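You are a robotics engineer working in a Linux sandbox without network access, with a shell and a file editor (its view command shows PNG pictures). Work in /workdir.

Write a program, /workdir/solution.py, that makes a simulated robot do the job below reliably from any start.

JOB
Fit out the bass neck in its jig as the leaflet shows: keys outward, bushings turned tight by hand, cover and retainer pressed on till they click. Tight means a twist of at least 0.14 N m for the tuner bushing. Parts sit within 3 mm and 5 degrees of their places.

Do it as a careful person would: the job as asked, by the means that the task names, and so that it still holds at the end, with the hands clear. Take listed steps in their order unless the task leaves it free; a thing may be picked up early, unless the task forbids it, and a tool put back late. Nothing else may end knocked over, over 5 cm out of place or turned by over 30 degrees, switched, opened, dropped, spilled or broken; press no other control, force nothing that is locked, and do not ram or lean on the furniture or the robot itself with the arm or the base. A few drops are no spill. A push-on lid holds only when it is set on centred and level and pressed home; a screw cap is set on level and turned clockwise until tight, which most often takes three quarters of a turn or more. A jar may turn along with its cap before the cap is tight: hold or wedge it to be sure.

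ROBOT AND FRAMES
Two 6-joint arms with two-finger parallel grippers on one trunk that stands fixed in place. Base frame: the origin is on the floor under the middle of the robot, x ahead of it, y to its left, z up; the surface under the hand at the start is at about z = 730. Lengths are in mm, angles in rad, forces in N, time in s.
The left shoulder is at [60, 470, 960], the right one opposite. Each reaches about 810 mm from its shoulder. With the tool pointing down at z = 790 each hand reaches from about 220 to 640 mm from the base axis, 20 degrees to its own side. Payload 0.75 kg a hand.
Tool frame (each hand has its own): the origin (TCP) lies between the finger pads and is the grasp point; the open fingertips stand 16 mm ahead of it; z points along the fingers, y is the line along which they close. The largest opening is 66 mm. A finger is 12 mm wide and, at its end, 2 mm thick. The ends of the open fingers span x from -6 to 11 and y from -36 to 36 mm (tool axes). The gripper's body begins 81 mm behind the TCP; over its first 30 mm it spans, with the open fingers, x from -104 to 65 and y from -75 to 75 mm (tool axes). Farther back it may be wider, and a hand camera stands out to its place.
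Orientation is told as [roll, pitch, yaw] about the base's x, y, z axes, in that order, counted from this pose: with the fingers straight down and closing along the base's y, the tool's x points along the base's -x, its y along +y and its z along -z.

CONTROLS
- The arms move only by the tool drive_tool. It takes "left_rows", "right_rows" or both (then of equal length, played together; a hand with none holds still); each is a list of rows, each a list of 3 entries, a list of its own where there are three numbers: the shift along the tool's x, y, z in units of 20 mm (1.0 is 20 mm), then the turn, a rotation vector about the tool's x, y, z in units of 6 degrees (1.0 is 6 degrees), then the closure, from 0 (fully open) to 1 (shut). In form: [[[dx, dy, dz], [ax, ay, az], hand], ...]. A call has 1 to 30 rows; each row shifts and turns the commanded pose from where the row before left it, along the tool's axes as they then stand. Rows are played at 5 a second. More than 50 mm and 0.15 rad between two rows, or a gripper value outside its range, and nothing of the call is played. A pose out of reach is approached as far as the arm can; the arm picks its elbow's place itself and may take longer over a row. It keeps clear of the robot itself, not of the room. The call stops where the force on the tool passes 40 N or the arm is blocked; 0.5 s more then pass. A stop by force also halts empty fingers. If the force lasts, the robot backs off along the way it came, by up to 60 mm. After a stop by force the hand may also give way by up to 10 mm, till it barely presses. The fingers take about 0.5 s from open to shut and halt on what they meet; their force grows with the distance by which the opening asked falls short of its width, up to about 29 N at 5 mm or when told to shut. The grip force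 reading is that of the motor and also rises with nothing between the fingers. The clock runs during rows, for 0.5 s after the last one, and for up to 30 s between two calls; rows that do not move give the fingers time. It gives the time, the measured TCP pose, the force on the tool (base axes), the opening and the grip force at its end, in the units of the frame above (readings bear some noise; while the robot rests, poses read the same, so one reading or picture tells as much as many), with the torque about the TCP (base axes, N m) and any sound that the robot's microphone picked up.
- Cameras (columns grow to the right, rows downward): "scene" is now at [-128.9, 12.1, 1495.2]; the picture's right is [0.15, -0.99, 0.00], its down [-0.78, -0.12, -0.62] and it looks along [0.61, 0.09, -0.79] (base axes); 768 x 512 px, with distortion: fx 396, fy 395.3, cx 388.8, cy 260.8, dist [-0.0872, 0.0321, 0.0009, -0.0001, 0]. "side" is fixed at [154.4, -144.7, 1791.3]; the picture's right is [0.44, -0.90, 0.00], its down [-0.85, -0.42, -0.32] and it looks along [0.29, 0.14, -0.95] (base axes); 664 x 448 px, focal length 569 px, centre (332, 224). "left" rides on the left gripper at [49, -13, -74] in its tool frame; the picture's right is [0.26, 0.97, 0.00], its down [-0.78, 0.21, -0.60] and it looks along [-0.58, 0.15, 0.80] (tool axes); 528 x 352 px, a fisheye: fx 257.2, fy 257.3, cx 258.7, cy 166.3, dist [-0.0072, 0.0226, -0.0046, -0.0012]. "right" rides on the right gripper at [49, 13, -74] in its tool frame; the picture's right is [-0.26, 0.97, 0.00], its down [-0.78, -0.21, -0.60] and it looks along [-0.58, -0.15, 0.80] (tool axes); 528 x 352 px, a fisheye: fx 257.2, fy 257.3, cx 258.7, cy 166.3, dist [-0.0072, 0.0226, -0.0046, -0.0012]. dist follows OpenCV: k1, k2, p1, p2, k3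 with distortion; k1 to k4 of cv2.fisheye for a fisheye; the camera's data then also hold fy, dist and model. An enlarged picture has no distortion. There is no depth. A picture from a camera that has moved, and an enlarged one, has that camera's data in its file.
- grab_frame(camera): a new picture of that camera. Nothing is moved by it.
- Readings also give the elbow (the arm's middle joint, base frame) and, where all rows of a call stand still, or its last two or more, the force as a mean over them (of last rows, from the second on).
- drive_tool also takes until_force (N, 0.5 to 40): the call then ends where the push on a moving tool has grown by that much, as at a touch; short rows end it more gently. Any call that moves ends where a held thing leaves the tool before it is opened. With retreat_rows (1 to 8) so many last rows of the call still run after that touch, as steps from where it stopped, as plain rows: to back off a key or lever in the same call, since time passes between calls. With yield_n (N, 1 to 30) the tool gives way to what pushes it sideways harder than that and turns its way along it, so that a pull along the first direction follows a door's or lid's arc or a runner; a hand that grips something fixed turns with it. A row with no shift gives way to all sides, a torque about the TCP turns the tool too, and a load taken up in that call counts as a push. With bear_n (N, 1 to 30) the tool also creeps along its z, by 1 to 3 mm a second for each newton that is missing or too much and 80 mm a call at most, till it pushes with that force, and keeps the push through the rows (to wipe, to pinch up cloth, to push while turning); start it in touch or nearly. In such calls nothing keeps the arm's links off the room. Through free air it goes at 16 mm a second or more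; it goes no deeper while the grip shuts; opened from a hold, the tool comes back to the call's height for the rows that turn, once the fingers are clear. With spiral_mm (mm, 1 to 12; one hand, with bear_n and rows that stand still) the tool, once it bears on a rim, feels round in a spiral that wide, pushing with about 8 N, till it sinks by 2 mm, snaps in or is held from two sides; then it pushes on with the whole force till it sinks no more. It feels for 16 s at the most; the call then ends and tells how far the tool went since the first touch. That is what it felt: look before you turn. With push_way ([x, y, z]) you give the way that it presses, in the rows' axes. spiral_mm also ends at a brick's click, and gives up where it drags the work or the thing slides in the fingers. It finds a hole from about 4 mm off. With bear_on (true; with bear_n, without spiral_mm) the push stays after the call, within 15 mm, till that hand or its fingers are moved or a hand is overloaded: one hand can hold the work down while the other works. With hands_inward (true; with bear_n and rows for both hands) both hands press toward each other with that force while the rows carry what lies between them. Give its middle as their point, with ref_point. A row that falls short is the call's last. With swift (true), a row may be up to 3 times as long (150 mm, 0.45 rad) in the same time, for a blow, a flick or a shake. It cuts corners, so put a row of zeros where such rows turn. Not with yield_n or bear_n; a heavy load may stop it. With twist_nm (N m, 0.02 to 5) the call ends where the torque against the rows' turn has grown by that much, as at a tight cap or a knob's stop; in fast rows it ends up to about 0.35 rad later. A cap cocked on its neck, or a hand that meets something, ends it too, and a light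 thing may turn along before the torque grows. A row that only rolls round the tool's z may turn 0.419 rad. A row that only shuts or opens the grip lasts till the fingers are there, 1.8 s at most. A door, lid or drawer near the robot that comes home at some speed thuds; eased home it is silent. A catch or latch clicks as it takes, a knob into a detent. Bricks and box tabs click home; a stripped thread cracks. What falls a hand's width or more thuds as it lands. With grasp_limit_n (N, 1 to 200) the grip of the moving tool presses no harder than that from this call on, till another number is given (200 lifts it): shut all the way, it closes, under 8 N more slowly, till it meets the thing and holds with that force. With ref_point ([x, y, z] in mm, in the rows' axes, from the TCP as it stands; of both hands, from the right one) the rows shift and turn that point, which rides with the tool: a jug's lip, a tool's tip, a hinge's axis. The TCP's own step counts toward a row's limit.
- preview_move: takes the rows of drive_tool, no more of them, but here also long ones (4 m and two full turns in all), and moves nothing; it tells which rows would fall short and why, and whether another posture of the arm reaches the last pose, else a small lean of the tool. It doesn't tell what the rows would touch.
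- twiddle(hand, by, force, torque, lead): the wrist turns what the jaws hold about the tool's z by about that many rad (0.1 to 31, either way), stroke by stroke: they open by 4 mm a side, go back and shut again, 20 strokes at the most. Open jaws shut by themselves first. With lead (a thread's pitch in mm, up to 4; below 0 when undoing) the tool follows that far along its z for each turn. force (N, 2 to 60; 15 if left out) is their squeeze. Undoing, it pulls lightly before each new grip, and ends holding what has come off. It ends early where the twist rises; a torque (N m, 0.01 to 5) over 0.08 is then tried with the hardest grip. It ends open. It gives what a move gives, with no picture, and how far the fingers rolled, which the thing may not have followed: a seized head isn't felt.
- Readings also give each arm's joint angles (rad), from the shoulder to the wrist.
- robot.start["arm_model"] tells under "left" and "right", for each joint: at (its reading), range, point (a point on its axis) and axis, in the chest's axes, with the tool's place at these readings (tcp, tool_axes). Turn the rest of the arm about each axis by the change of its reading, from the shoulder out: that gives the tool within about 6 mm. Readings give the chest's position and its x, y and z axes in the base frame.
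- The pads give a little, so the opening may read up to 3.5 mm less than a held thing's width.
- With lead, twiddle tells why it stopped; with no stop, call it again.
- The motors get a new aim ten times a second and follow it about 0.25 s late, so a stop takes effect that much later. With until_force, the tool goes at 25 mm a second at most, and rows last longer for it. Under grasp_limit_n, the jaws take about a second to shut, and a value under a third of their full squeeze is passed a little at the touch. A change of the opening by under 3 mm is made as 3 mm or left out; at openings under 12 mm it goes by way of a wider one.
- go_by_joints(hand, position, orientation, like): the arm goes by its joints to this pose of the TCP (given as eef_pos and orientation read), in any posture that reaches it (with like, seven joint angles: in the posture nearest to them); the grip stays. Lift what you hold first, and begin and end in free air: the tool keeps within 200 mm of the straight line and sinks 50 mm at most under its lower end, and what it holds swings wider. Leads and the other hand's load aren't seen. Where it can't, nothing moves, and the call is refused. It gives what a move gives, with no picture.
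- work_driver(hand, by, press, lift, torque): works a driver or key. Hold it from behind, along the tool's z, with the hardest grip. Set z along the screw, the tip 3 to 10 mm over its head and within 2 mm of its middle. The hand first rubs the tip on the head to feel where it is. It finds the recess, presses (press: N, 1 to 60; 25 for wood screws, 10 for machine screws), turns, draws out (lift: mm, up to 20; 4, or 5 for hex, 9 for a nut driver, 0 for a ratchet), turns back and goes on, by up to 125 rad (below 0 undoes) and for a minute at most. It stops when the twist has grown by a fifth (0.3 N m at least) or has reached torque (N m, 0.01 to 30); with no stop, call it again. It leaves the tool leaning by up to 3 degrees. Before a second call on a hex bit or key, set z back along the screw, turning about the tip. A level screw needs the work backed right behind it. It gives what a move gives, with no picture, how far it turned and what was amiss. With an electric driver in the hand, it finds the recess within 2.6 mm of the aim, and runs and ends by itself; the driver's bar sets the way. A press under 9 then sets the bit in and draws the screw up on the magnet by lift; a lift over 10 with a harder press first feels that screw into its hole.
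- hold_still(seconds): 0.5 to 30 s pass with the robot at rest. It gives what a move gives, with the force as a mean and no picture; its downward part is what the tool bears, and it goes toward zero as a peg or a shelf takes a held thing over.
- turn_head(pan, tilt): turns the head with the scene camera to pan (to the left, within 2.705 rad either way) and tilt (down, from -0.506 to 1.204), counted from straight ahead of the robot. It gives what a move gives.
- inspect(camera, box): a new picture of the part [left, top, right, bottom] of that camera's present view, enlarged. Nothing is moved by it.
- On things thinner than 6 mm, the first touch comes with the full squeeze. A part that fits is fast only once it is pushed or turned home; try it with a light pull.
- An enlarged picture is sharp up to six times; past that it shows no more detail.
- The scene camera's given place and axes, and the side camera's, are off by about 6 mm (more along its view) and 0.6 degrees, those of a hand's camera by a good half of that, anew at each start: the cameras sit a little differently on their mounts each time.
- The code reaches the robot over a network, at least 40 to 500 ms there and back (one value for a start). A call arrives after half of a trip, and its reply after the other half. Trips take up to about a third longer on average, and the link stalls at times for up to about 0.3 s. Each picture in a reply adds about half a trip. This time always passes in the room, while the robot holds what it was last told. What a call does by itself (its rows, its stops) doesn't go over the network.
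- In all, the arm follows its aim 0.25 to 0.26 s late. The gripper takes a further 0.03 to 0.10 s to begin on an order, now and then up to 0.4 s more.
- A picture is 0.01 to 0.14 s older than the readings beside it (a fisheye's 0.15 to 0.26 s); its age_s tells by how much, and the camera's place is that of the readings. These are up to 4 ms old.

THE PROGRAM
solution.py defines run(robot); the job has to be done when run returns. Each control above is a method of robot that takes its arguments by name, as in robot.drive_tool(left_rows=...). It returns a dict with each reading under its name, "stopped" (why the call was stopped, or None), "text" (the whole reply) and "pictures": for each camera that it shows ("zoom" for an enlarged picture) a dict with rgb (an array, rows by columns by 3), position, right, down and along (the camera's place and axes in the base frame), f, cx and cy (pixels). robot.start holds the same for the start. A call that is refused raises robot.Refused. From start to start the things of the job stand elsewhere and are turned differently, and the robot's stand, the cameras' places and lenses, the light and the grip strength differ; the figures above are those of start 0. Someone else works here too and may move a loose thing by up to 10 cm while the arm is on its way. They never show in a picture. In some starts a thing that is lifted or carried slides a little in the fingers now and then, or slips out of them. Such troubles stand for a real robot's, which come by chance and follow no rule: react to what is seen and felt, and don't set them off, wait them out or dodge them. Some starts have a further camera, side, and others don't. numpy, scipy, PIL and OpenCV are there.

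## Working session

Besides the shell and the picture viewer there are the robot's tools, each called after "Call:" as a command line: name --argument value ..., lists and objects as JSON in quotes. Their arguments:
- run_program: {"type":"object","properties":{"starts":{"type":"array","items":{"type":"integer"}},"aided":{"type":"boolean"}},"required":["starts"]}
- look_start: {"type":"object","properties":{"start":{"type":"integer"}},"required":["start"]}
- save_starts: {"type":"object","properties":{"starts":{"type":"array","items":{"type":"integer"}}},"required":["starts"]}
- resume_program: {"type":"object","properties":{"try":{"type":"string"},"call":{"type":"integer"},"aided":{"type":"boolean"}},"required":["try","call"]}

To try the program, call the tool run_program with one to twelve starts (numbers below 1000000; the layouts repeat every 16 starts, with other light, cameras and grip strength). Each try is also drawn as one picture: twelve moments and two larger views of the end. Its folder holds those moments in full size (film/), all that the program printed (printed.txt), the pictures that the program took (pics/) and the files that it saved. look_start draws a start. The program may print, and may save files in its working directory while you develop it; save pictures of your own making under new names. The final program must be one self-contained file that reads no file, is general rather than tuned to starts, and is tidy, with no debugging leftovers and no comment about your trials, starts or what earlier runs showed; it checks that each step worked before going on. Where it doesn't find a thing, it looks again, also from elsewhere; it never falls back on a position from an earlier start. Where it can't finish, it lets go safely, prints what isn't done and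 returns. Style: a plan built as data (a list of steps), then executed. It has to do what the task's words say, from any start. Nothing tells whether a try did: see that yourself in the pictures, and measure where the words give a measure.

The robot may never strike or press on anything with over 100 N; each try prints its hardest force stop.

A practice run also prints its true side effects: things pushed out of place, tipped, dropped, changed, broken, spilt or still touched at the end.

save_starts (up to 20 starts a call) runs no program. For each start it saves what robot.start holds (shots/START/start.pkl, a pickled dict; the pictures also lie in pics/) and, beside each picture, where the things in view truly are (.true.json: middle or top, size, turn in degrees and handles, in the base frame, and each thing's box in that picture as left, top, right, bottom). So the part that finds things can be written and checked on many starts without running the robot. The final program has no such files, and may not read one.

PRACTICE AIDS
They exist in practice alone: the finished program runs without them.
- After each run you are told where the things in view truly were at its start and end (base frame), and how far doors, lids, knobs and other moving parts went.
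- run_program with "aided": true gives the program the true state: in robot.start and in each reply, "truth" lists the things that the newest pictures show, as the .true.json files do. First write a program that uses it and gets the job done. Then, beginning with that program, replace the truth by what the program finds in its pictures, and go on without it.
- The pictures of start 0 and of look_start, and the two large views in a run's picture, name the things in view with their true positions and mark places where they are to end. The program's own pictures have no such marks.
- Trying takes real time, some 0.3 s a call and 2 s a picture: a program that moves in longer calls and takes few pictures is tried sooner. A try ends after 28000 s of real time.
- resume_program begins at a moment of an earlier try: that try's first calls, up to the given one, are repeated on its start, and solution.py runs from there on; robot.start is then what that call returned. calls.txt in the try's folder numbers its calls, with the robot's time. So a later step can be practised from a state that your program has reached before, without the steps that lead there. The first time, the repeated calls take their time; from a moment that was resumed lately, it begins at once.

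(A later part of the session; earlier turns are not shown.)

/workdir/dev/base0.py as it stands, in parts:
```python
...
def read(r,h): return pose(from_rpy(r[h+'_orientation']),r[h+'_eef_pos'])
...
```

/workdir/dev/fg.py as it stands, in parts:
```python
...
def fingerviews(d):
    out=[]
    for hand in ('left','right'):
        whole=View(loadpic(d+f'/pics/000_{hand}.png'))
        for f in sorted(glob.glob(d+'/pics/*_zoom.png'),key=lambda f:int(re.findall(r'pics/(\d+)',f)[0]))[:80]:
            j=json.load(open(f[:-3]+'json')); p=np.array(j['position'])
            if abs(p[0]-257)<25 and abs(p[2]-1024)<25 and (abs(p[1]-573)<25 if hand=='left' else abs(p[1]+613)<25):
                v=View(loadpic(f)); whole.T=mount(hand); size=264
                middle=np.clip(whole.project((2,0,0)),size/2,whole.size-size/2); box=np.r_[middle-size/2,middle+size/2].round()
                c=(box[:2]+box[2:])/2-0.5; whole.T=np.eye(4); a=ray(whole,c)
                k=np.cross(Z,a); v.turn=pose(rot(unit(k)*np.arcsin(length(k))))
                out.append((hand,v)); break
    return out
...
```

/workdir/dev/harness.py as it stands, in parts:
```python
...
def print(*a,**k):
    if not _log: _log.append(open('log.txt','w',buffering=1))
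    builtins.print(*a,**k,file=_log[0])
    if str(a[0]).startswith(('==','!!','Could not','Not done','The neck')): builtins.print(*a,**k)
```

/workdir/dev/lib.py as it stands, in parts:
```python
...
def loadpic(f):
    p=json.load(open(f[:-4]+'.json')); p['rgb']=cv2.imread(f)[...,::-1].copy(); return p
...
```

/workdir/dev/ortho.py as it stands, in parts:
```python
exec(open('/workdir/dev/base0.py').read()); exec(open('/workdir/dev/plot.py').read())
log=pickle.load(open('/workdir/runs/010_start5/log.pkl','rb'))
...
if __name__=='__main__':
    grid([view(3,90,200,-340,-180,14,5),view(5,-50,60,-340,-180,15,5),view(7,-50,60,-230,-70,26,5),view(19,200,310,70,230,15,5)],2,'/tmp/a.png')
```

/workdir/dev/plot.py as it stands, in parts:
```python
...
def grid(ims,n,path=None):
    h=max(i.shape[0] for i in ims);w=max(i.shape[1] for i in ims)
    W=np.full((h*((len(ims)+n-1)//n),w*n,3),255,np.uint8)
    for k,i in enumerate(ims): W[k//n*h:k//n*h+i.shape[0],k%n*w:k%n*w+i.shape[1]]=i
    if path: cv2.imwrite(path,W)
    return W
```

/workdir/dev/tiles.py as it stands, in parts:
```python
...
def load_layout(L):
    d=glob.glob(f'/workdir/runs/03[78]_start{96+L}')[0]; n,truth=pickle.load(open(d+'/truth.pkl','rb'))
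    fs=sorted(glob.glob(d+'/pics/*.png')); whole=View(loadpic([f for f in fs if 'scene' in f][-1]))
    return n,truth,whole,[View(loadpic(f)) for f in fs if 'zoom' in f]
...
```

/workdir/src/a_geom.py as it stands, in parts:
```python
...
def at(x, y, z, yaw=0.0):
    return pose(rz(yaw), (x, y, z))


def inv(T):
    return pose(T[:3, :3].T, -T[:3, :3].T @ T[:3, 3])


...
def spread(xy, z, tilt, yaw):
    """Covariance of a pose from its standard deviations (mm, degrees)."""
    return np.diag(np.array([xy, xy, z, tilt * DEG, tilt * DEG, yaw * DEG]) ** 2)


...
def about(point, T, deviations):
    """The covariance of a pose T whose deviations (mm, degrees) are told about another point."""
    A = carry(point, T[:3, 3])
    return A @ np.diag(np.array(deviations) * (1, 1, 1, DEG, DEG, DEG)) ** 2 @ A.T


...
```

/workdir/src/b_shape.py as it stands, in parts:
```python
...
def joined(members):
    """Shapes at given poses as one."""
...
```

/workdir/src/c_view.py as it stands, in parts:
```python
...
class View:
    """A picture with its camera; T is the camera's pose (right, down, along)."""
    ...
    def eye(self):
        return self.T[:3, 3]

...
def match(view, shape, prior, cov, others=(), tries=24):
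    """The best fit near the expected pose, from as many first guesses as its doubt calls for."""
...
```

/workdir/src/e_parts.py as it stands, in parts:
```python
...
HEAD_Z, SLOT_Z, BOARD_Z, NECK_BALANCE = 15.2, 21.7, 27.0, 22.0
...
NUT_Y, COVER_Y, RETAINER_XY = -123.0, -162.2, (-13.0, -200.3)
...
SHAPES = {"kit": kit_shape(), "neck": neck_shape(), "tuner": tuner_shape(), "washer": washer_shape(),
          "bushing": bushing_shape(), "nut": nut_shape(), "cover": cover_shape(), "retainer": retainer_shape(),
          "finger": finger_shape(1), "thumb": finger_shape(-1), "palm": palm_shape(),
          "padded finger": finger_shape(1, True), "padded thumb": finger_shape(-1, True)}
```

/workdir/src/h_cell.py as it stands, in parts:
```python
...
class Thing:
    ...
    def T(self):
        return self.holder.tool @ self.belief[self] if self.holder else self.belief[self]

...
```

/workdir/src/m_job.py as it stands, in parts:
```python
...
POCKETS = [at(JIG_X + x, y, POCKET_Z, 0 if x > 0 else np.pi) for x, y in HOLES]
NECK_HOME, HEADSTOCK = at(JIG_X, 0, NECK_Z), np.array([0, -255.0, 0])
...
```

View /workdir/runs/070_start564/film.png

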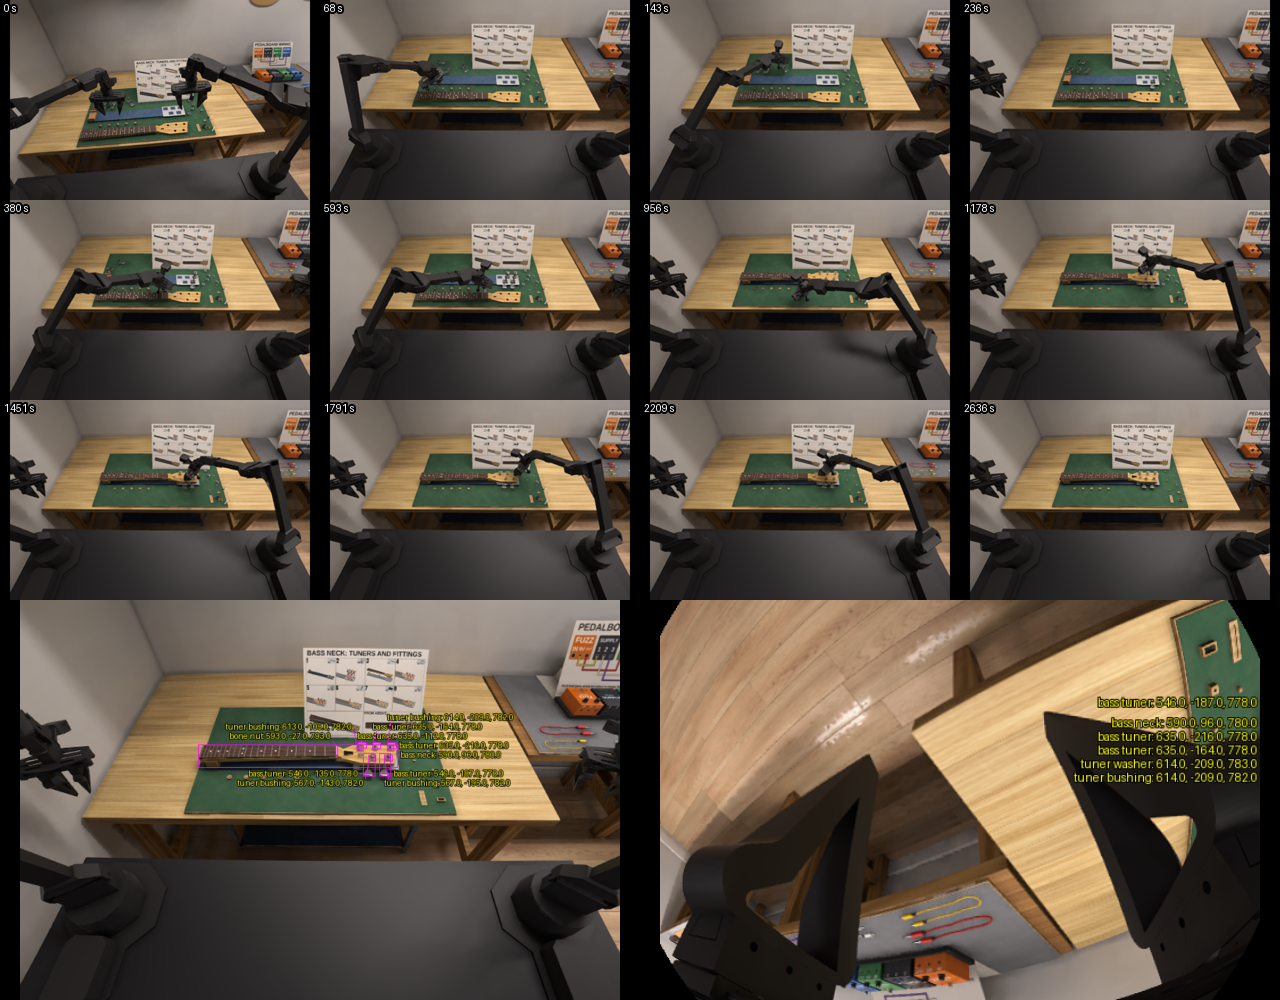

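```bash
cd /workdir; sed -n 1,75p src/m_job.py; sed -n 205,234p src/m_job.py; python - <<'E'
import glob,cv2,re,numpy as np
exec(open('/workdir/dev/plot.py').read())
ims=[]
for d in sorted(glob.glob('runs/070_*')):
    fs=sorted([f for f in glob.glob(d+'/pics/*.png')],key=lambda f:int(re.findall(r'pics/(\d+)',f)[0]))[-3:]
    for f in fs:
        im=cv2.resize(cv2.imread(f),(300,300),interpolation=cv2.INTER_AREA); cv2.putText(im,d[-3:],(3,16),0,.6,(0,255,255),2); ims.append(im)
grid(ims,6,'/tmp/a.png')
E
```

```text
# -------------------------------------------------------------------- the job

POCKETS = [at(JIG_X + x, y, POCKET_Z, 0 if x > 0 else np.pi) for x, y in HOLES]
NECK_HOME, HEADSTOCK = at(JIG_X, 0, NECK_Z), np.array([0, -255.0, 0])
ASSEMBLY = joined([(SHAPES["neck"], NECK_HOME)] + [(SHAPES["tuner"], T) for T in POCKETS])
SIDINGS = [(x, y, 0) for y in range(-365, -466, -20) for x in range(10, 231, 22)] + [(228, -120, 0), (228, -70, 0)]
# How far a fitted part may be seen to stand and to lean from its goal (mm, degrees).
SLACK = {"tuner": (1.5, 3.5), "washer": (2.8, 15), "nut": (2.0, 4.5), "cover": (2.5, 8), "retainer": (2.5, 10)}


def sits(part, goal, ease=1.0):
    (shift, tilt), miss = ease * np.array(SLACK[part.kind]), gap(goal, part.T)[:3]
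    return (length(miss * (1, 1, 1 if miss[2] > 0 else 0.3)) < shift and angle_between(goal[:3, 2], part.T[:3, 2]) < tilt * DEG
            and abs(wrap(yaw_of(part.T) - yaw_of(goal), 2 * np.pi / KINDS[part.kind].folds)) < 8 * DEG)


def covered(points):
    """Whether any of these points lies under or close beside the neck and its tuners once they are in the jig."""
    return min(ASSEMBLY.clearance(ring(points[:, :2], z), 20.0).min() for z in (21.0, 35.0)) < 8


class Fitter(Hands):
    """The steps of the leaflet. Each raises Trouble unless it is seen to have worked."""

    def __init__(self, robot):
        super().__init__(robot)
        self.threaded, self.clicks_due = None, {}
        self.faults = (Trouble, robot.Refused, ValueError, cv2.error)

    def recover(self, lost):
        """Let go with both hands, and look anew for a part that is lost or was held."""
        for arm in self.arms.values():
            lost = arm.held or lost
            if not arm.parked:
                with contextlib.suppress(*self.faults):
                    self.let_go(arm)
        self.allow_drift(1.2)
        if lost:
            self.threaded = None
            with contextlib.suppress(*self.faults):
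                self.refind(lost)

    def confirm(self, arm, part, test):
        """Whether a part that has been let go is seen to pass a test: at once, or else after looks from two more sides."""
        slide = spread(3, 3, 8, 8)
        self.see(arm, part, slide)
        if not test():
            self.belief.fade(part, 1.0, spread(1, 1.5, 4, 2))
            for swing in (60, -60):
                self.measure(self.visit(part.centre, 60, swing, 10), part, FAINTEST[part.kind], slide)
        return test()

    def accept(self, arm, part, goal, ease=1.0):
        """Count a part as fitted only if it is seen at its goal."""
        part.fitted = False
        if not self.confirm(arm, part, lambda: sits(part, goal, ease)):
            raise Trouble(f"the {part.kind} does not sit right")
        part.fitted = True

    def in_place(self, kind, goals):
        """Whether the next part of a kind sits at one of these goals already; it then counts as fitted."""
        part = self.find(kind)
        part.fitted = any(sits(part, goal) for goal in goals)
        return part.fitted

    def vacant(self, kind, goals):
        taken = [part.T[:2, 3] for part in self.parts(kind, True)]
        return [T for T in goals if all(length(T[:2, 3] - place) > 20 for place in taken)]

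    def clear_jig(self):
        """Move aside the parts that the keys or the neck would cover."""
        for _ in range(8):
            part = next((thing for thing in self.things if thing.kind in LOOSE and thing.kind != "tuner" and not thing.fitted
                         and covered(apply(thing.T, thing.shape.corners))), None)
            if part is None:
            height = self.height_of(arm, part, goal)
            if height < 6.5:
                break
            if attempt == 8:
                raise Trouble("a bushing does not pass its washer")
            spanner.jiggle(yaw_of(part.T), 2 + attempt % 2)
        spanner.tighten(yaw_of(part.T), height)
        if self.height_of(arm, part, goal) > 1.8:
            raise Trouble("a bushing is not down on its washer")
        part.fitted, self.threaded = True, None

    def insert(self, kind, homes, rim, sinks):
        """Put a part into its hole in the neck, whose rim it meets so high above its home there.
        Only the nut is free to land too far along, which a new try makes up for."""
        before, bias = self.neck.T, np.zeros(3)
        arm, part, goal = self.bring(kind, [before @ home for home in homes])
        home = inv(before) @ goal
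        for slack in (1.3, 1.6, 2.2) if kind == "nut" else (2.2,) * 3:
            aim = shifted(self.neck.T @ home, -bias)
            self.seat(arm, aim, rim, sinks)
            arm.follow(arm.line(self.holding_at(arm, aim, self.free_rise(arm, aim)), 2), pushing(3))
            self.check_hold(arm, aim[:3, 3] + rim * Z)
            goal = self.neck.T @ home
            miss = gap(goal, part.T)[:2]
            if length(miss) < slack and angle_between(goal[:3, 2], part.T[:3, 2]) < 12 * DEG:
                break
            bias[0] += 0.7 * np.clip(miss[0], -2.5, 2.5) * (kind == "nut")
        self.release(arm, goal, spread(0.4, 1.5, 2, 1))
        return arm, part, goal
```

View /tmp/a.png

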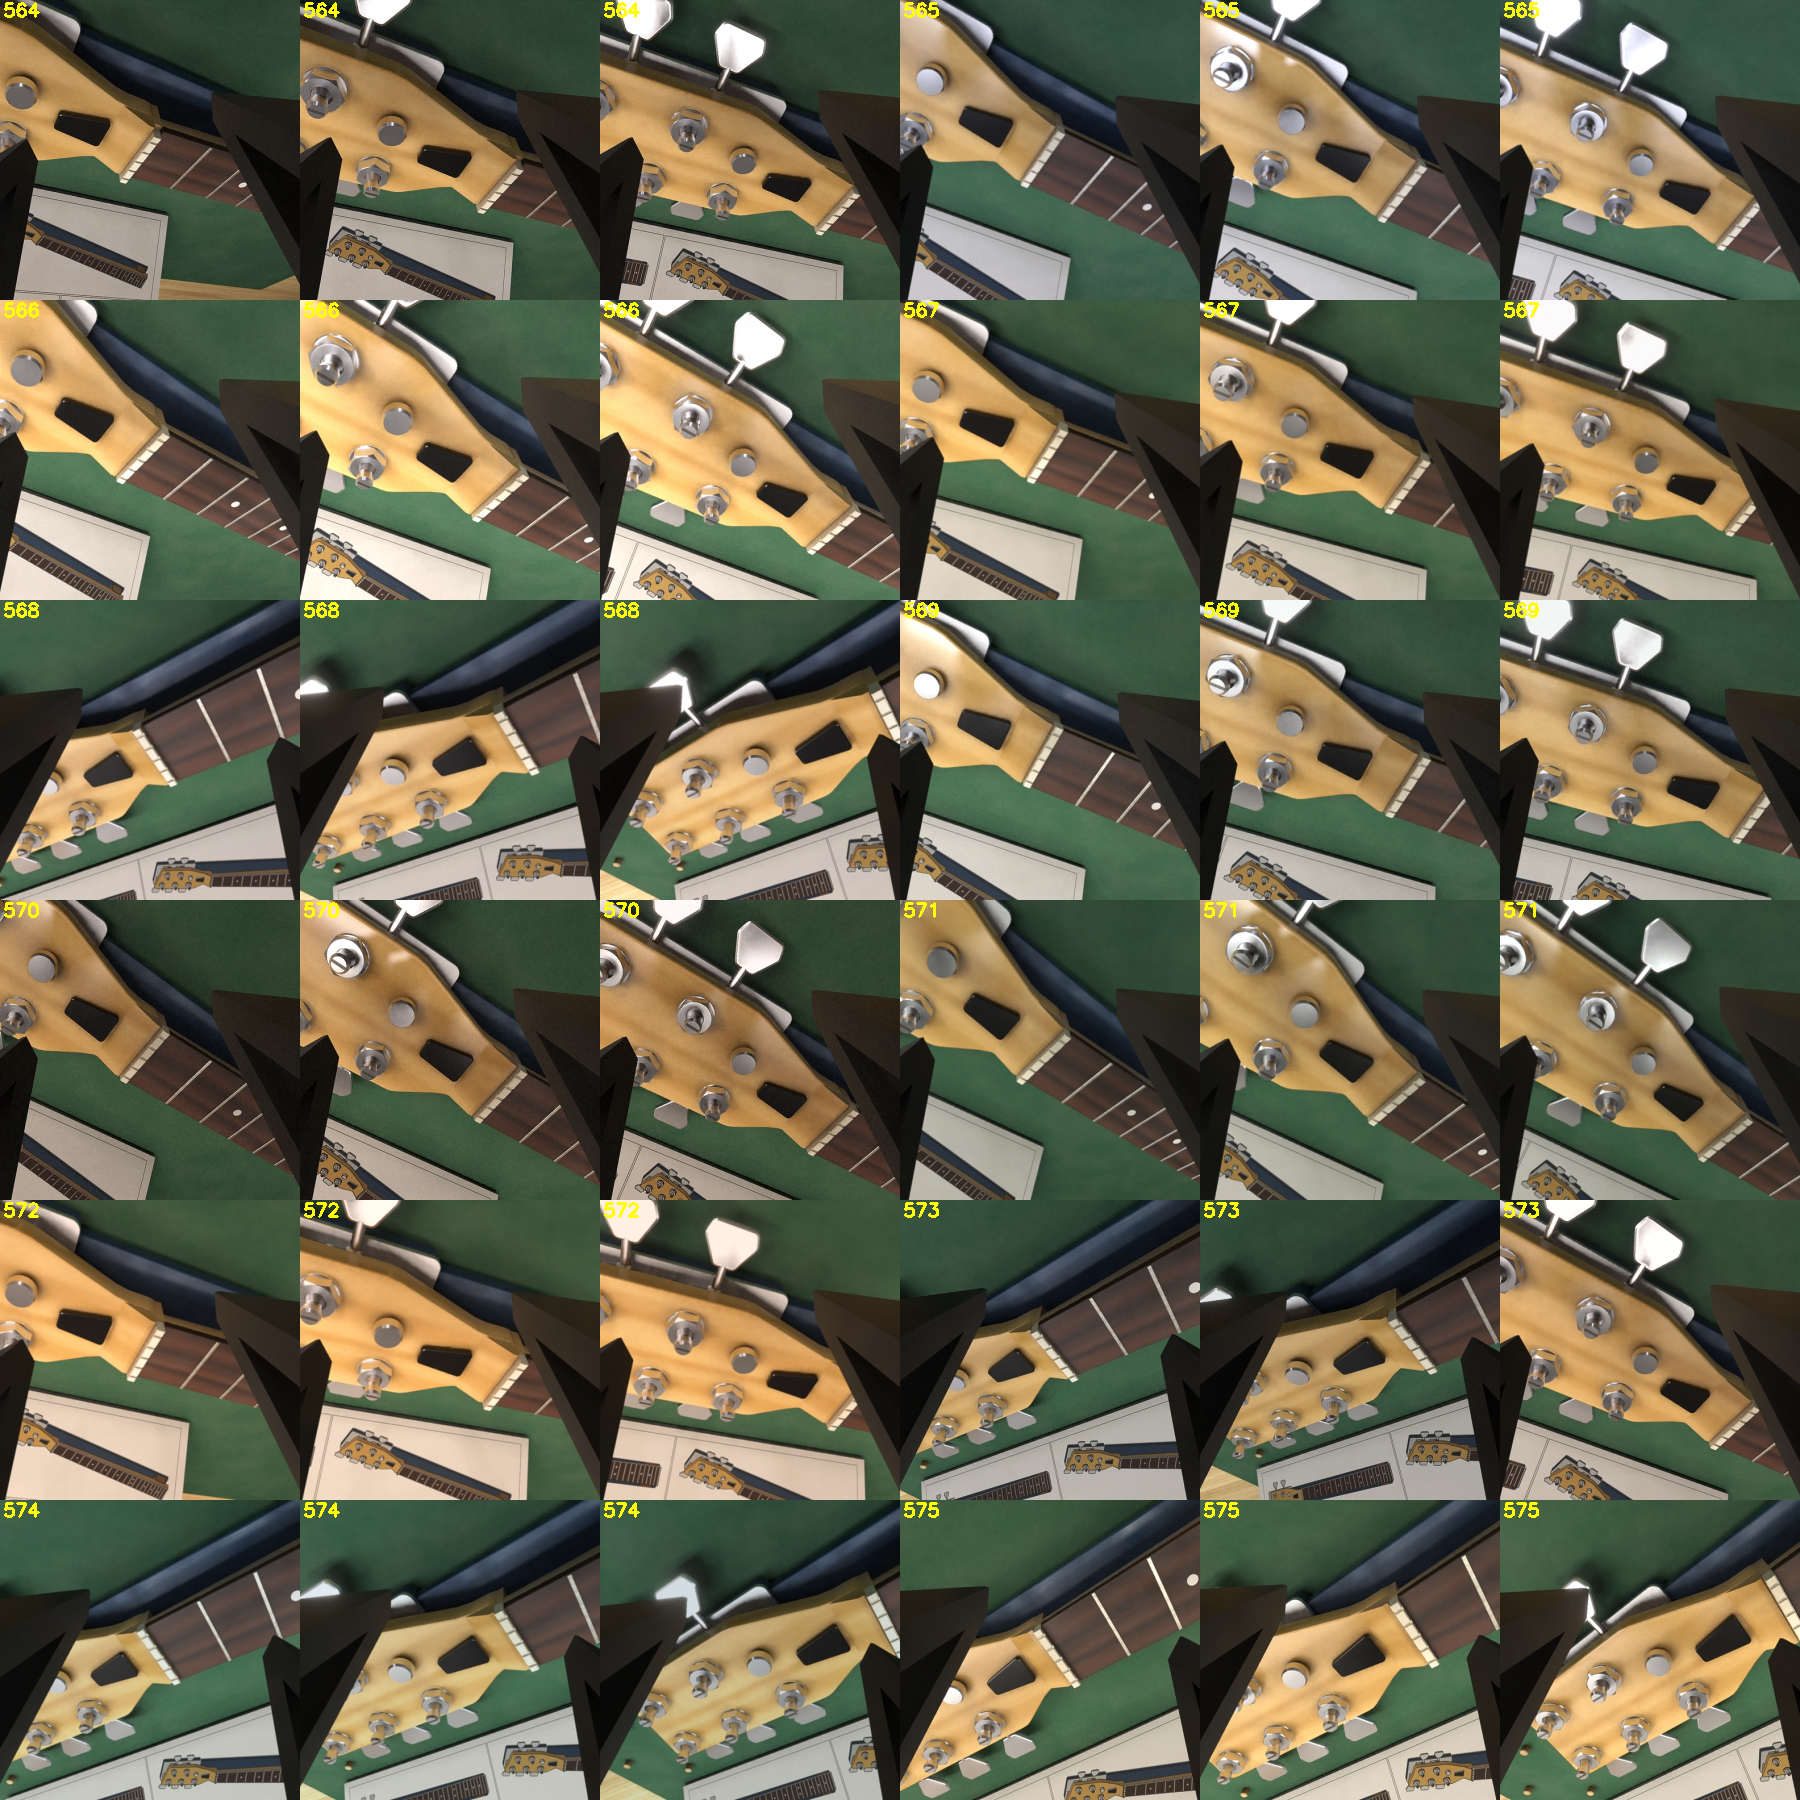

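```bash
cd /workdir; grep -n "def recheck" -A22 src/*.py; grep -n "def nut_shape" -A22 src/e_parts.py; grep -n "def see\b\|def see(" -A16 src/k_hands.py; grep -n "def release" -A28 src/k_hands.py; grep -n "def check_hold" -A22 src/k_hands.py; dev/pv 070_start564 list 900 1137 | awk '{printf "%s ",$0; if(NR%2==0)print ""}' | cut -c1-140
```

```text
src/m_job.py:95:    def recheck(self, *kinds):
src/m_job.py-96-        """Look again at the fitted parts of these kinds; one that has left its place counts as loose again."""
src/m_job.py-97-        for part in [part for kind in kinds for part in self.parts(kind, True)]:
src/m_job.py-98-            self.accept(self.face(part.centre, 80), part, part.T, 1.4)
src/m_job.py-99-
src/m_job.py-100-    def neck_is_home(self, arms=None):
src/m_job.py-101-        """Whether the neck is seen to lie in the jig at both of its ends."""
src/m_job.py-102-        def worst():
src/m_job.py-103-            return max(length(apply(self.neck.T, end) - apply(NECK_HOME, end)) / most
src/m_job.py-104-                       for end, most in ((HEADSTOCK, 1.6), (290 * Y, 3.0)))
src/m_job.py-105-
src/m_job.py-106-        if worst() < 3:
src/m_job.py-107-            for swing in (-70, 70, 0):
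src/m_job.py-108-                self.visit(apply(NECK_HOME, HEADSTOCK + HEAD_Z * Z), 70, swing, 0, arms=arms, size=300)
src/m_job.py-109-        return worst() < 1
src/m_job.py-110-
src/m_job.py-111-    def fit_neck(self):
src/m_job.py-112-        self.find("neck")
src/m_job.py-113-        if not self.neck_is_home():
src/m_job.py-114-            if self.neck.T[0, 3] < JIG_X - 60:
src/m_job.py-115-                self.recheck("tuner")
src/m_job.py-116-            if not self.neck_is_home([self.lay_neck()]):
src/m_job.py-117-                raise Trouble("the neck does not sit right")
108:def nut_shape():
109-    shape = Shape(1.0).prism(around((0, 0), 22.5, 2.5), 0, 9, (0.5, 0.5, 1))
110-    for x, side in itertools.product(np.arange(-2, 3) * 9.0, (1, -1)):
111-        shape.line((x + 0.7 * side, -2.5, 9), (x + 0.7 * side, 2.5, 9), Z, Z)
112-    return shape.done()
113-
114-
115-def cover_shape():
116-    """Its wide end points along y."""
117-    def outline(less):
118-        narrow, wide, half = 5.85 - less, 10.8 - less, 15.4 - less
119-        return rounded([[-narrow, -half], [narrow, -half], [wide, half], [-wide, half]], 2.5 - less)
120-
121-    shape = Shape(1.0).prism(around((0, 0), 2.8, 8.4), 0, TAB_Z, (0.5, 0.5, 0))
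122-    shape.prism(outline(0), TAB_Z, 9.7, (1, 0, 0.3))
123-    return shape.loft(ring(outline(0), 9.7), ring(outline(0.6), 10.3), (0, 0, 0.7)).done()
124-
125-
126-def retainer_shape():
127-    shape = Shape(1.0).loft(ring(circle(1.2, n=12), 0.2), ring(circle(2.0, n=12), 1.0), (0.5, 0.5, 0))
128-    shape.prism(circle(2.0, n=12), 1.0, PIN_Z, (0, 1, 0)).prism(circle(4.6, n=16), PIN_Z, 11.4, (0.4, 0.5, 0))
129-    shape.prism(circle(8.0), 11.4, 17.2, (1, 1, 0.5))
130-    return shape.loft(ring(circle(8.0), 17.2), ring(circle(7.0), 18.4), (0, 0, 0.6)).done()
81:    def see(self, arm, part, slide=None):
82-        """Make out a part that has been let go: from where the hand is, or else from other sides."""
83-        if not self.look(arm, part.centre, part, slide):
84-            for swing, tilt in ((0, -10), (70, 10), (-70, 10)):
85-                if self.measure(self.visit(part.centre, 60, swing, tilt), part, FAINTEST[part.kind], slide).found:
86-                    return
87-            raise Trouble(f"the {part.kind} is not seen where it was put", part)
88-
89-    def holding_at(self, arm, T, rise=0.0):
90-        """The tool's pose that has the held part at T, or so much above it."""
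91-        return shifted(T, rise * Z) @ inv(self.belief[arm.held])
92-
93-    def release(self, arm, T, cov):
94-        """Open the fingers and lift them off the part, which is then expected at T."""
95-        part = arm.held
96-        arm.load = np.zeros(6)
97-        arm.grip(arm.width + 9)
93:    def release(self, arm, T, cov):
94-        """Open the fingers and lift them off the part, which is then expected at T."""
95-        part = arm.held
96-        arm.load = np.zeros(6)
97-        arm.grip(arm.width + 9)
98-        part.put(T, cov)
99-        arm.held = None
100-        arm.move(shifted(arm.tool, 28 * Z), 9)
101-
102-    def free_rise(self, arm, T):
103-        """How near to T the fingertips let the held part come down."""
104-        return next((h for h in np.arange(0, 6, 0.5)
105-                     if self.room(self.holding_at(arm, T, h), arm.width, arm.held, cap=1.0) > 0), 6.0)
106-
107-    def set_down(self, arm, T):
108-        """Stand the held part on a level place or a peg, and see how it comes to rest."""
109-        part = arm.held
110-        upright = min(T[2, 2], (arm.taken_at @ self.belief[part])[2, 2]) > 0.995
111-        if any(np.allclose(T[:3, 3], peg[:3, 3], atol=0.1) for peg in WASHER_PEGS):
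112-            self.seat(arm, T, PEG_TOP - PEG_Z, (2.2, 0.8), 2.5)
113-        else:
114-            self.travel(arm, self.holding_at(arm, T, 14))
115-            self.check_hold(arm)
116-            foot = apply(part.T, part.shape.corners)[:, 2].min() - apply(T, part.shape.corners)[:, 2].min()
117-            T = shifted(T, (part.T[2, 3] - T[2, 3] - foot) * Z)
118-            arm.move(self.holding_at(arm, T, self.free_rise(arm, T) - 0.7), 4)
119-        self.release(arm, shifted(T, (part.T[:3, 3] - T[:3, 3]) * (1, 1, 0)), spread(1.2, 0.1, 0.2, 3))
120-        if not (upright and self.look(arm, part.centre, part, ON_THE_FLAT)):
121-            self.refind(part)
70:    def check_hold(self, arm, target=None, watcher=None, size=220):
71-        """See how the part sits in the fingers now."""
72-        part, inside = arm.held, self.belief[arm.held]
73-        pivot = apply(inside, arm.job.pinch.point)
74-        self.belief.fade(part, 1.0, about(pivot, inside, (0.15, 0.03, 0.1, 0.05, 0.5, 0.3)))
75-        slide = about(pivot, inside, (2.5, 0.3, 2, 1, 10, 6) if part.kind != "neck" else (3, 0.3, 2, 1.5, 3, 1))
76-        if arm.width < arm.job.pinch.width - 4:
77-            raise Trouble(f"the {part.kind} has slipped from the fingers", part)
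78-        if not self.look(watcher or arm, apply(arm.tool, pivot) if target is None else target, part, slide, size):
79-            raise Trouble(f"the {part.kind} is not in the fingers as it should be", part)
80-
81-    def see(self, arm, part, slide=None):
82-        """Make out a part that has been let go: from where the hand is, or else from other sides."""
83-        if not self.look(arm, part.centre, part, slide):
84-            for swing, tilt in ((0, -10), (70, 10), (-70, 10)):
85-                if self.measure(self.visit(part.centre, 60, swing, tilt), part, FAINTEST[part.kind], slide).found:
86-                    return
87-            raise Trouble(f"the {part.kind} is not seen where it was put", part)
88-
89-    def holding_at(self, arm, T, rise=0.0):
90-        """The tool's pose that has the held part at T, or so much above it."""
91-        return shifted(T, rise * Z) @ inv(self.belief[arm.held])
92-
909 2113.1 972_zoom.png [531.9, -180.4, 876.1] 912 2118.4 975_zoom.png [489.2, -364.1, 893.1] 
914 2122.8 977_zoom.png [515.5, -295.8, 835.1] 918 2129.8 981_zoom.png [512.4, -295.6, 820.2] 
922 2136.7 985_zoom.png [513.2, -295.4, 832.3] 924 2142.3 987_zoom.png [533.6, -128.8, 887.7] 
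926 2145.5 989_zoom.png [532.9, -129.2, 879.0] 932 2157.6 995_zoom.png [531.3, -130.0, 880.1] 
949 2183.7 1012_zoom.png [528.6, -132.6, 868.0] 1015 2377.0 1080_zoom.png [524.3, -90.4, 871.8] 
1018 2383.0 1083_zoom.png [339.6, -387.4, 909.9] 1020 2387.6 1085_zoom.png [392.8, -519.7, 867.4] 
1022 2398.3 1087_zoom.png [466.2, -460.0, 801.5] 1024 2401.6 1089_zoom.png [467.9, -459.2, 788.2] 
1028 2409.5 1093_zoom.png [470.5, -457.6, 802.4] 1032 2421.8 1097_zoom.png [493.3, -9.4, 849.9] 
1036 2429.1 1101_zoom.png [491.2, -7.6, 842.6] 1040 2436.8 1105_zoom.png [490.7, -7.9, 832.4] 
1042 2440.1 1107_zoom.png [497.5, -8.8, 843.4] 1045 2445.4 1110_zoom.png [494.7, -8.4, 838.3] 
1051 2460.8 1117_zoom.png [493.7, -8.6, 831.9] 1054 2465.4 1120_zoom.png [494.2, -8.3, 862.6] 
1056 2471.2 1122_zoom.png [371.2, -342.2, 907.1] 1058 2476.1 1124_zoom.png [438.9, -466.2, 864.9] 
1060 2486.8 1126_zoom.png [373.1, -403.5, 808.5] 1062 2490.2 1128_zoom.png [369.9, -403.0, 794.9] 
1066 2498.1 1132_zoom.png [371.0, -402.4, 806.7] 1069 2506.7 1135_zoom.png [493.4, -48.9, 839.1] 
1072 2511.8 1138_zoom.png [490.0, -47.8, 831.1] 1076 2519.2 1142_zoom.png [490.8, -48.3, 823.4] 
1079 2523.9 1145_zoom.png [492.7, -51.1, 850.2] 1081 2528.5 1147_zoom.png [514.5, -101.1, 872.6] 
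1091 2544.7 1157_zoom.png [513.3, -101.7, 872.2] 1093 2550.3 1159_zoom.png [451.0, -392.2, 905.3] 
1095 2554.7 1161_zoom.png [495.1, -525.8, 862.3] 1097 2564.9 1163_zoom.png [471.4, -321.6, 842.5] 
1101 2571.8 1167_zoom.png [468.9, -320.2, 826.5] 1105 2579.2 1171_zoom.png [469.9, -318.8, 839.8] 
1108 2586.4 1175_zoom.png [502.6, -124.3, 875.2] 1112 2593.4 1179_zoom.png [502.4, -124.5, 864.6] 
1116 2600.5 1183_zoom.png [501.9, -124.2, 855.0] 1119 2604.9 1186_zoom.png [503.1, -123.2, 881.4] 
1121 2608.3 1188_zoom.png [505.6, -131.4, 879.4] 1129 2621.2 1196_zoom.png [505.4, -131.6, 883.6] 
1131 2624.6 1198_zoom.png [475.3, -100.8, 916.9] 1133 2627.4 1200_zoom.png [478.5, -127.4, 913.2] 
1135 2630.2 1202_zoom.png [472.1, -154.6, 926.5] 
```

```bash
cd /workdir; dev/pv 070_start564 1028,1032,1036,1040,1042,1045,1051,1054,1069,1079,1131,1133 4 440; grep -n "def seat" -A50 src/k_hands.py; grep -n "NUT_Y\|SLOT_Z" src/e_parts.py; sed -n 1032,1056p runs/070_start564/calls.txt | tr '\n' ';'
```

```text
[1028, 1032, 1036, 1040, 1042, 1045, 1051, 1054, 1069, 1079, 1131, 1133]
217:    def seat(self, arm, goal, rim, sinks, force=4.0):
218-        """Put the held part into its hole. It meets the rim so high above the goal and is in once it has sunk
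219-        by the first of the sinks, or after a thorough search by the second."""
220-        part, mouth = arm.held, goal[:3, 3] + rim * Z
221-        self.travel(arm, self.holding_at(arm, goal, rim + 12))
222-        for _ in range(4):
223-            self.check_hold(arm, mouth)
224-            arm.settle(self.holding_at(arm, goal, rim + 3.5), 0.8, 3, self.belief[part][:3, 3])
225-            self.check_hold(arm, mouth)
226-            arm.move(self.holding_at(arm, goal, rim - 1), 3)
227-            bias = np.zeros(3)
228-            for rounds in range(7):
229-                if mouth[2] - part.T[2, 3] > sinks[rounds > 2]:
230-                    return
231-                if part.T[2, 3] - mouth[2] > 6:
232-                    self.mishap = goal[:3, 3]
233-                    raise Trouble(f"something is in the way of the {part.kind}")
234-                search = (arm.stir, arm.wiggle)[rounds % 2]
235-                search(shifted(self.holding_at(arm, goal, rim - sinks[0] - 0.3), -bias), 1.6 + 0.25 * rounds, pushing(force))
236-                bias[:2] = np.clip(bias + 0.6 * (part.T[:3, 3] - mouth), -2, 2)[:2]
237-            arm.move(shifted(arm.tool, 12 * Z), 4)
238-        raise Trouble(f"the {part.kind} does not go in")
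8:HEAD_Z, SLOT_Z, BOARD_Z, NECK_BALANCE = 15.2, 21.7, 27.0, 22.0
11:NUT_Y, COVER_Y, RETAINER_XY = -123.0, -162.2, (-13.0, -200.3)
72:    shape.prism(rectangle(-22.5, 22.5, -126.1, -119.9), HEAD_Z, SLOT_Z, UNSEEN)
1032 2421.8 s inspect;1033 2425.0 s drive_tool;1034 2426.9 s drive_tool;1035 2428.9 s drive_tool;1036 2429.1 s inspect;1037 2431.9 s drive_tool;1038 2435.3 s drive_tool;1039 2436.6 s drive_tool;1040 2436.8 s inspect;1041 2439.9 s drive_tool;1042 2440.1 s inspect;1043 2443.2 s drive_tool;1044 2445.2 s drive_tool;1045 2445.4 s inspect;1046 2448.0 s drive_tool;1047 2451.3 s drive_tool;1048 2455.7 s drive_tool;1049 2459.2 s drive_tool;1050 2460.6 s drive_tool;1051 2460.8 s inspect;1052 2463.2 s drive_tool;1053 2465.2 s drive_tool;1054 2465.4 s inspect;1055 2471.0 s drive_tool;1056 2471.2 s inspect;
```

View /tmp/a.png

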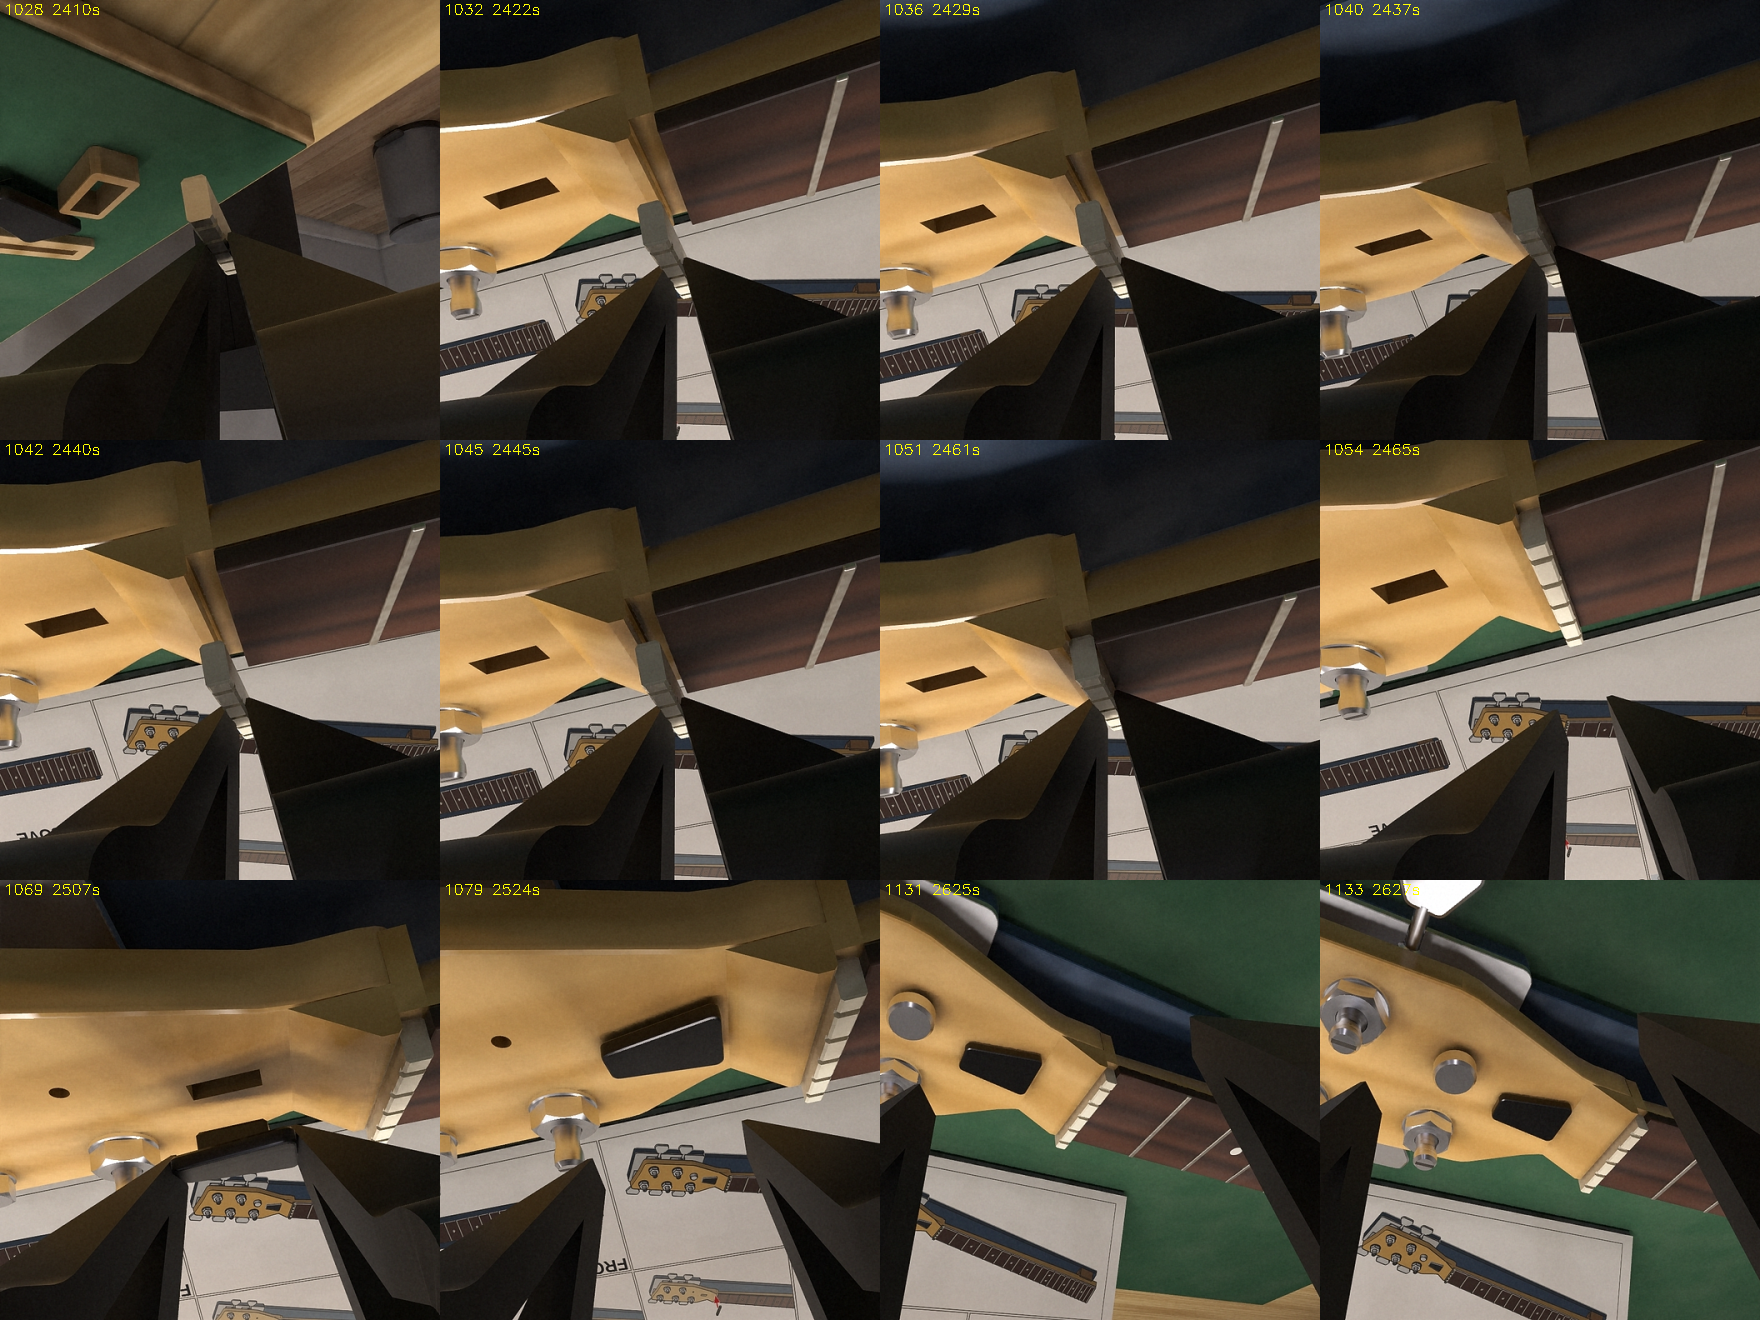

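```bash
cd /workdir; cat > dev/nut.py <<'E'
exec(open('/workdir/dev/lib.py').read())
import re
NECK={564:(590,96),565:(489,45),566:(490,145),567:(539,45),568:(490,195),569:(490,-5),570:(439,95),571:(440,145),572:(590,45),573:(489,145),574:(488,196),575:(439,195)}
scene=joined([(SHAPES['neck'],np.eye(4))]+[(SHAPES['tuner'],inv(NECK_HOME)@T) for T in POCKETS])
for s in map(int,sys.argv[1:]):
    d=f'runs/070_start{s}'; fs=sorted(glob.glob(d+'/pics/*.png'),key=lambda f:int(re.findall(r'pics/(\d+)',f)[0]))[-3:]
    if s==564: fs=[d+'/pics/1120_zoom.png']+fs
    out=[]
    for f in fs:
        v=View(loadpic(f)); P=at(*NECK[s],766.5); pivot=inv(P)@np.r_[v.eye,1]
        cov=about(pivot[:3],P,(7,7,9,3,3,3))+spread(4,5,0.5,0.5)
        fit=max((match(v,SHAPES['neck'],P,c,tries=40) for c in (cov,)),key=lambda f:f.score)
        home=fit.T@at(0,NUT_Y,SLOT_Z); n=match(v,SHAPES['nut'],home,spread(2.5,0.3,0.5,0.5),[(SHAPES['neck'],fit.T)])
        out.append(f'neck {fit.score:.2f} nut {n.score:.2f}/{n.span:.0f} {np.round((inv(home)@n.T)[:3,3],1)}')
    print(s,' | '.join(out),flush=True)
E
export OMP_NUM_THREADS=1 OPENBLAS_NUM_THREADS=1; (timeout 100 python dev/nut.py 564 572 565 566 567 568 & timeout 100 python dev/nut.py 569 570 571 573 574 575; wait); grep -l "nut does not sit" runs/*/printed.txt runs/*/log.txt | tr '\n' ' '; grep -n "def spread" -A6 src/a_geom.py; grep -n "def find\b\|def find(" -A22 src/*.py
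```

```text
569 neck 0.43 nut 0.75/436 [-1.2  0.8 -0.7] | neck 0.42 nut 0.73/448 [-1.7 -0.5 -0. ] | neck 0.48 nut 0.31/423 [-0.6 -5.7 -0.3]
564 neck 0.42 nut 0.00/0 [0. 0. 0.] | neck 0.49 nut 0.28/407 [-5.  -4.1 -0.6] | neck 0.43 nut 0.39/379 [ 2.9 -5.2 -0.2] | neck 0.42 nut 0.71/365 [ 2.3 -2.1 -0.5]
570 neck 0.51 nut 0.73/409 [-0.5 -1.   1.1] | neck 0.46 nut 0.70/420 [-0.3 -0.1  0.8] | neck 0.40 nut 0.46/387 [ 0.8 -6.  -0.6]
572 neck 0.42 nut 0.74/396 [ 1.5 -0.6  0.7] | neck 0.45 nut 0.73/395 [ 1.1 -0.4  0.2] | neck 0.41 nut 0.45/356 [2.7 1.4 0.1]
571 neck 0.44 nut 0.74/415 [ 3.1 -1.1 -0. ] | neck 0.51 nut 0.37/404 [ 1.3 -5.  -0.2] | neck 0.50 nut 0.48/378 [ 0.4 -5.5  0. ]
565 neck 0.48 nut 0.75/413 [-0.1 -0.9  0.9] | neck 0.22 nut 0.15/252 [ 1.  -2.9 -0. ] | neck 0.44 nut 0.58/408 [ 1.7 -1.5 -1.1]
573 neck 0.47 nut 0.71/402 [0.8 0.9 0.3] | neck 0.37 nut 0.76/458 [ 0.9  1.8 -0.1] | neck 0.44 nut 0.70/366 [ 1.3 -0.1  0.3]
566 neck 0.54 nut 0.71/421 [-0.6 -0.9  1.2] | neck 0.47 nut 0.45/422 [-0.4 -4.9 -0. ] | neck 0.50 nut 0.45/389 [-0.3 -5.9  0.5]
574 neck 0.36 nut 0.69/407 [ 0.3  0.9 -0.1] | neck 0.33 nut 0.74/454 [ 0.7  1.2 -0.3] | neck 0.41 nut 0.80/448 [-0.3 -0.2  1.1]
567 neck 0.43 nut 0.73/405 [-1.4 -0.6  1. ] | neck 0.39 nut 0.71/412 [-1.7 -0.6  0.9] | neck 0.28 nut 0.29/440 [-1.1 -4.4 -0.3]
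575 neck 0.53 nut 0.68/430 [0.9 0.  0.2] | neck 0.43 nut 0.75/512 [0.8 0.2 0.7] | neck 0.47 nut 0.85/435 [ 0.8 -0.   0.8]
568 neck 0.38 nut 0.72/423 [0.5 0.7 0. ] | neck 0.33 nut 0.75/478 [0.9 0.8 0. ] | neck 0.38 nut 0.72/389 [-0.  -0.4  1.1]
runs/055_start321/printed.txt runs/055_start324/printed.txt runs/055_start327/printed.txt runs/055_start331/printed.txt runs/061_start447/printed.txt runs/064_start520/printed.txt runs/055_start321/log.txt runs/055_start324/log.txt runs/055_start327/log.txt runs/055_start331/log.txt runs/061_start447/log.txt 105:def spread(xy, z, tilt, yaw):
106-    """Covariance of a pose from its standard deviations (mm, degrees)."""
107-    return np.diag(np.array([xy, xy, z, tilt * DEG, tilt * DEG, yaw * DEG]) ** 2)
108-
109-
110-def carry(source, target):
111-    """The matrix that tells a twist about the point source as one about the point target."""
src/j_survey.py:430:    def find(self, kind, but=()):
src/j_survey.py-431-        """A loose part of this kind that a hand's camera has confirmed. Of clear leads, that nearest the head comes first."""
src/j_survey.py-432-        def promise(lead):
src/j_survey.py-433-            away = np.abs(lead.foot - HEAD_SPOT)[:2]
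src/j_survey.py-434-            worth = 80 if lead.worth > 35 and (away < (70, 120)).all() else min(lead.worth, 80)
src/j_survey.py-435-            return worth * (5 if lead.kind == kind else 0.1 if lead.thing else 1) - 0.01 * length(away)
src/j_survey.py-436-
src/j_survey.py-437-        if self.mishap is not None and kind in LOOSE:
src/j_survey.py-438-            self.look_round(kind)
src/j_survey.py-439-        for search, tries in ((None, 1), (self.survey, 6), (functools.partial(self.sweep, kind), 5)):
src/j_survey.py-440-            if search:
src/j_survey.py-441-                search()
src/j_survey.py-442-            for k in range(tries + 1):
src/j_survey.py-443-                for part in reversed(self.parts(kind)):
src/j_survey.py-444-                    if part.sure and part not in but:
src/j_survey.py-445-                        return part
src/j_survey.py-446-                if self.leads and k < tries:
src/j_survey.py-447-                    lead = max(self.leads, key=promise)
src/j_survey.py-448-                    self.examine(lead.kind, lead.foot)
src/j_survey.py-449-            if kind not in LOOSE and search:
src/j_survey.py-450-                break
src/j_survey.py-451-        raise Trouble(f"no {kind} is found")
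```

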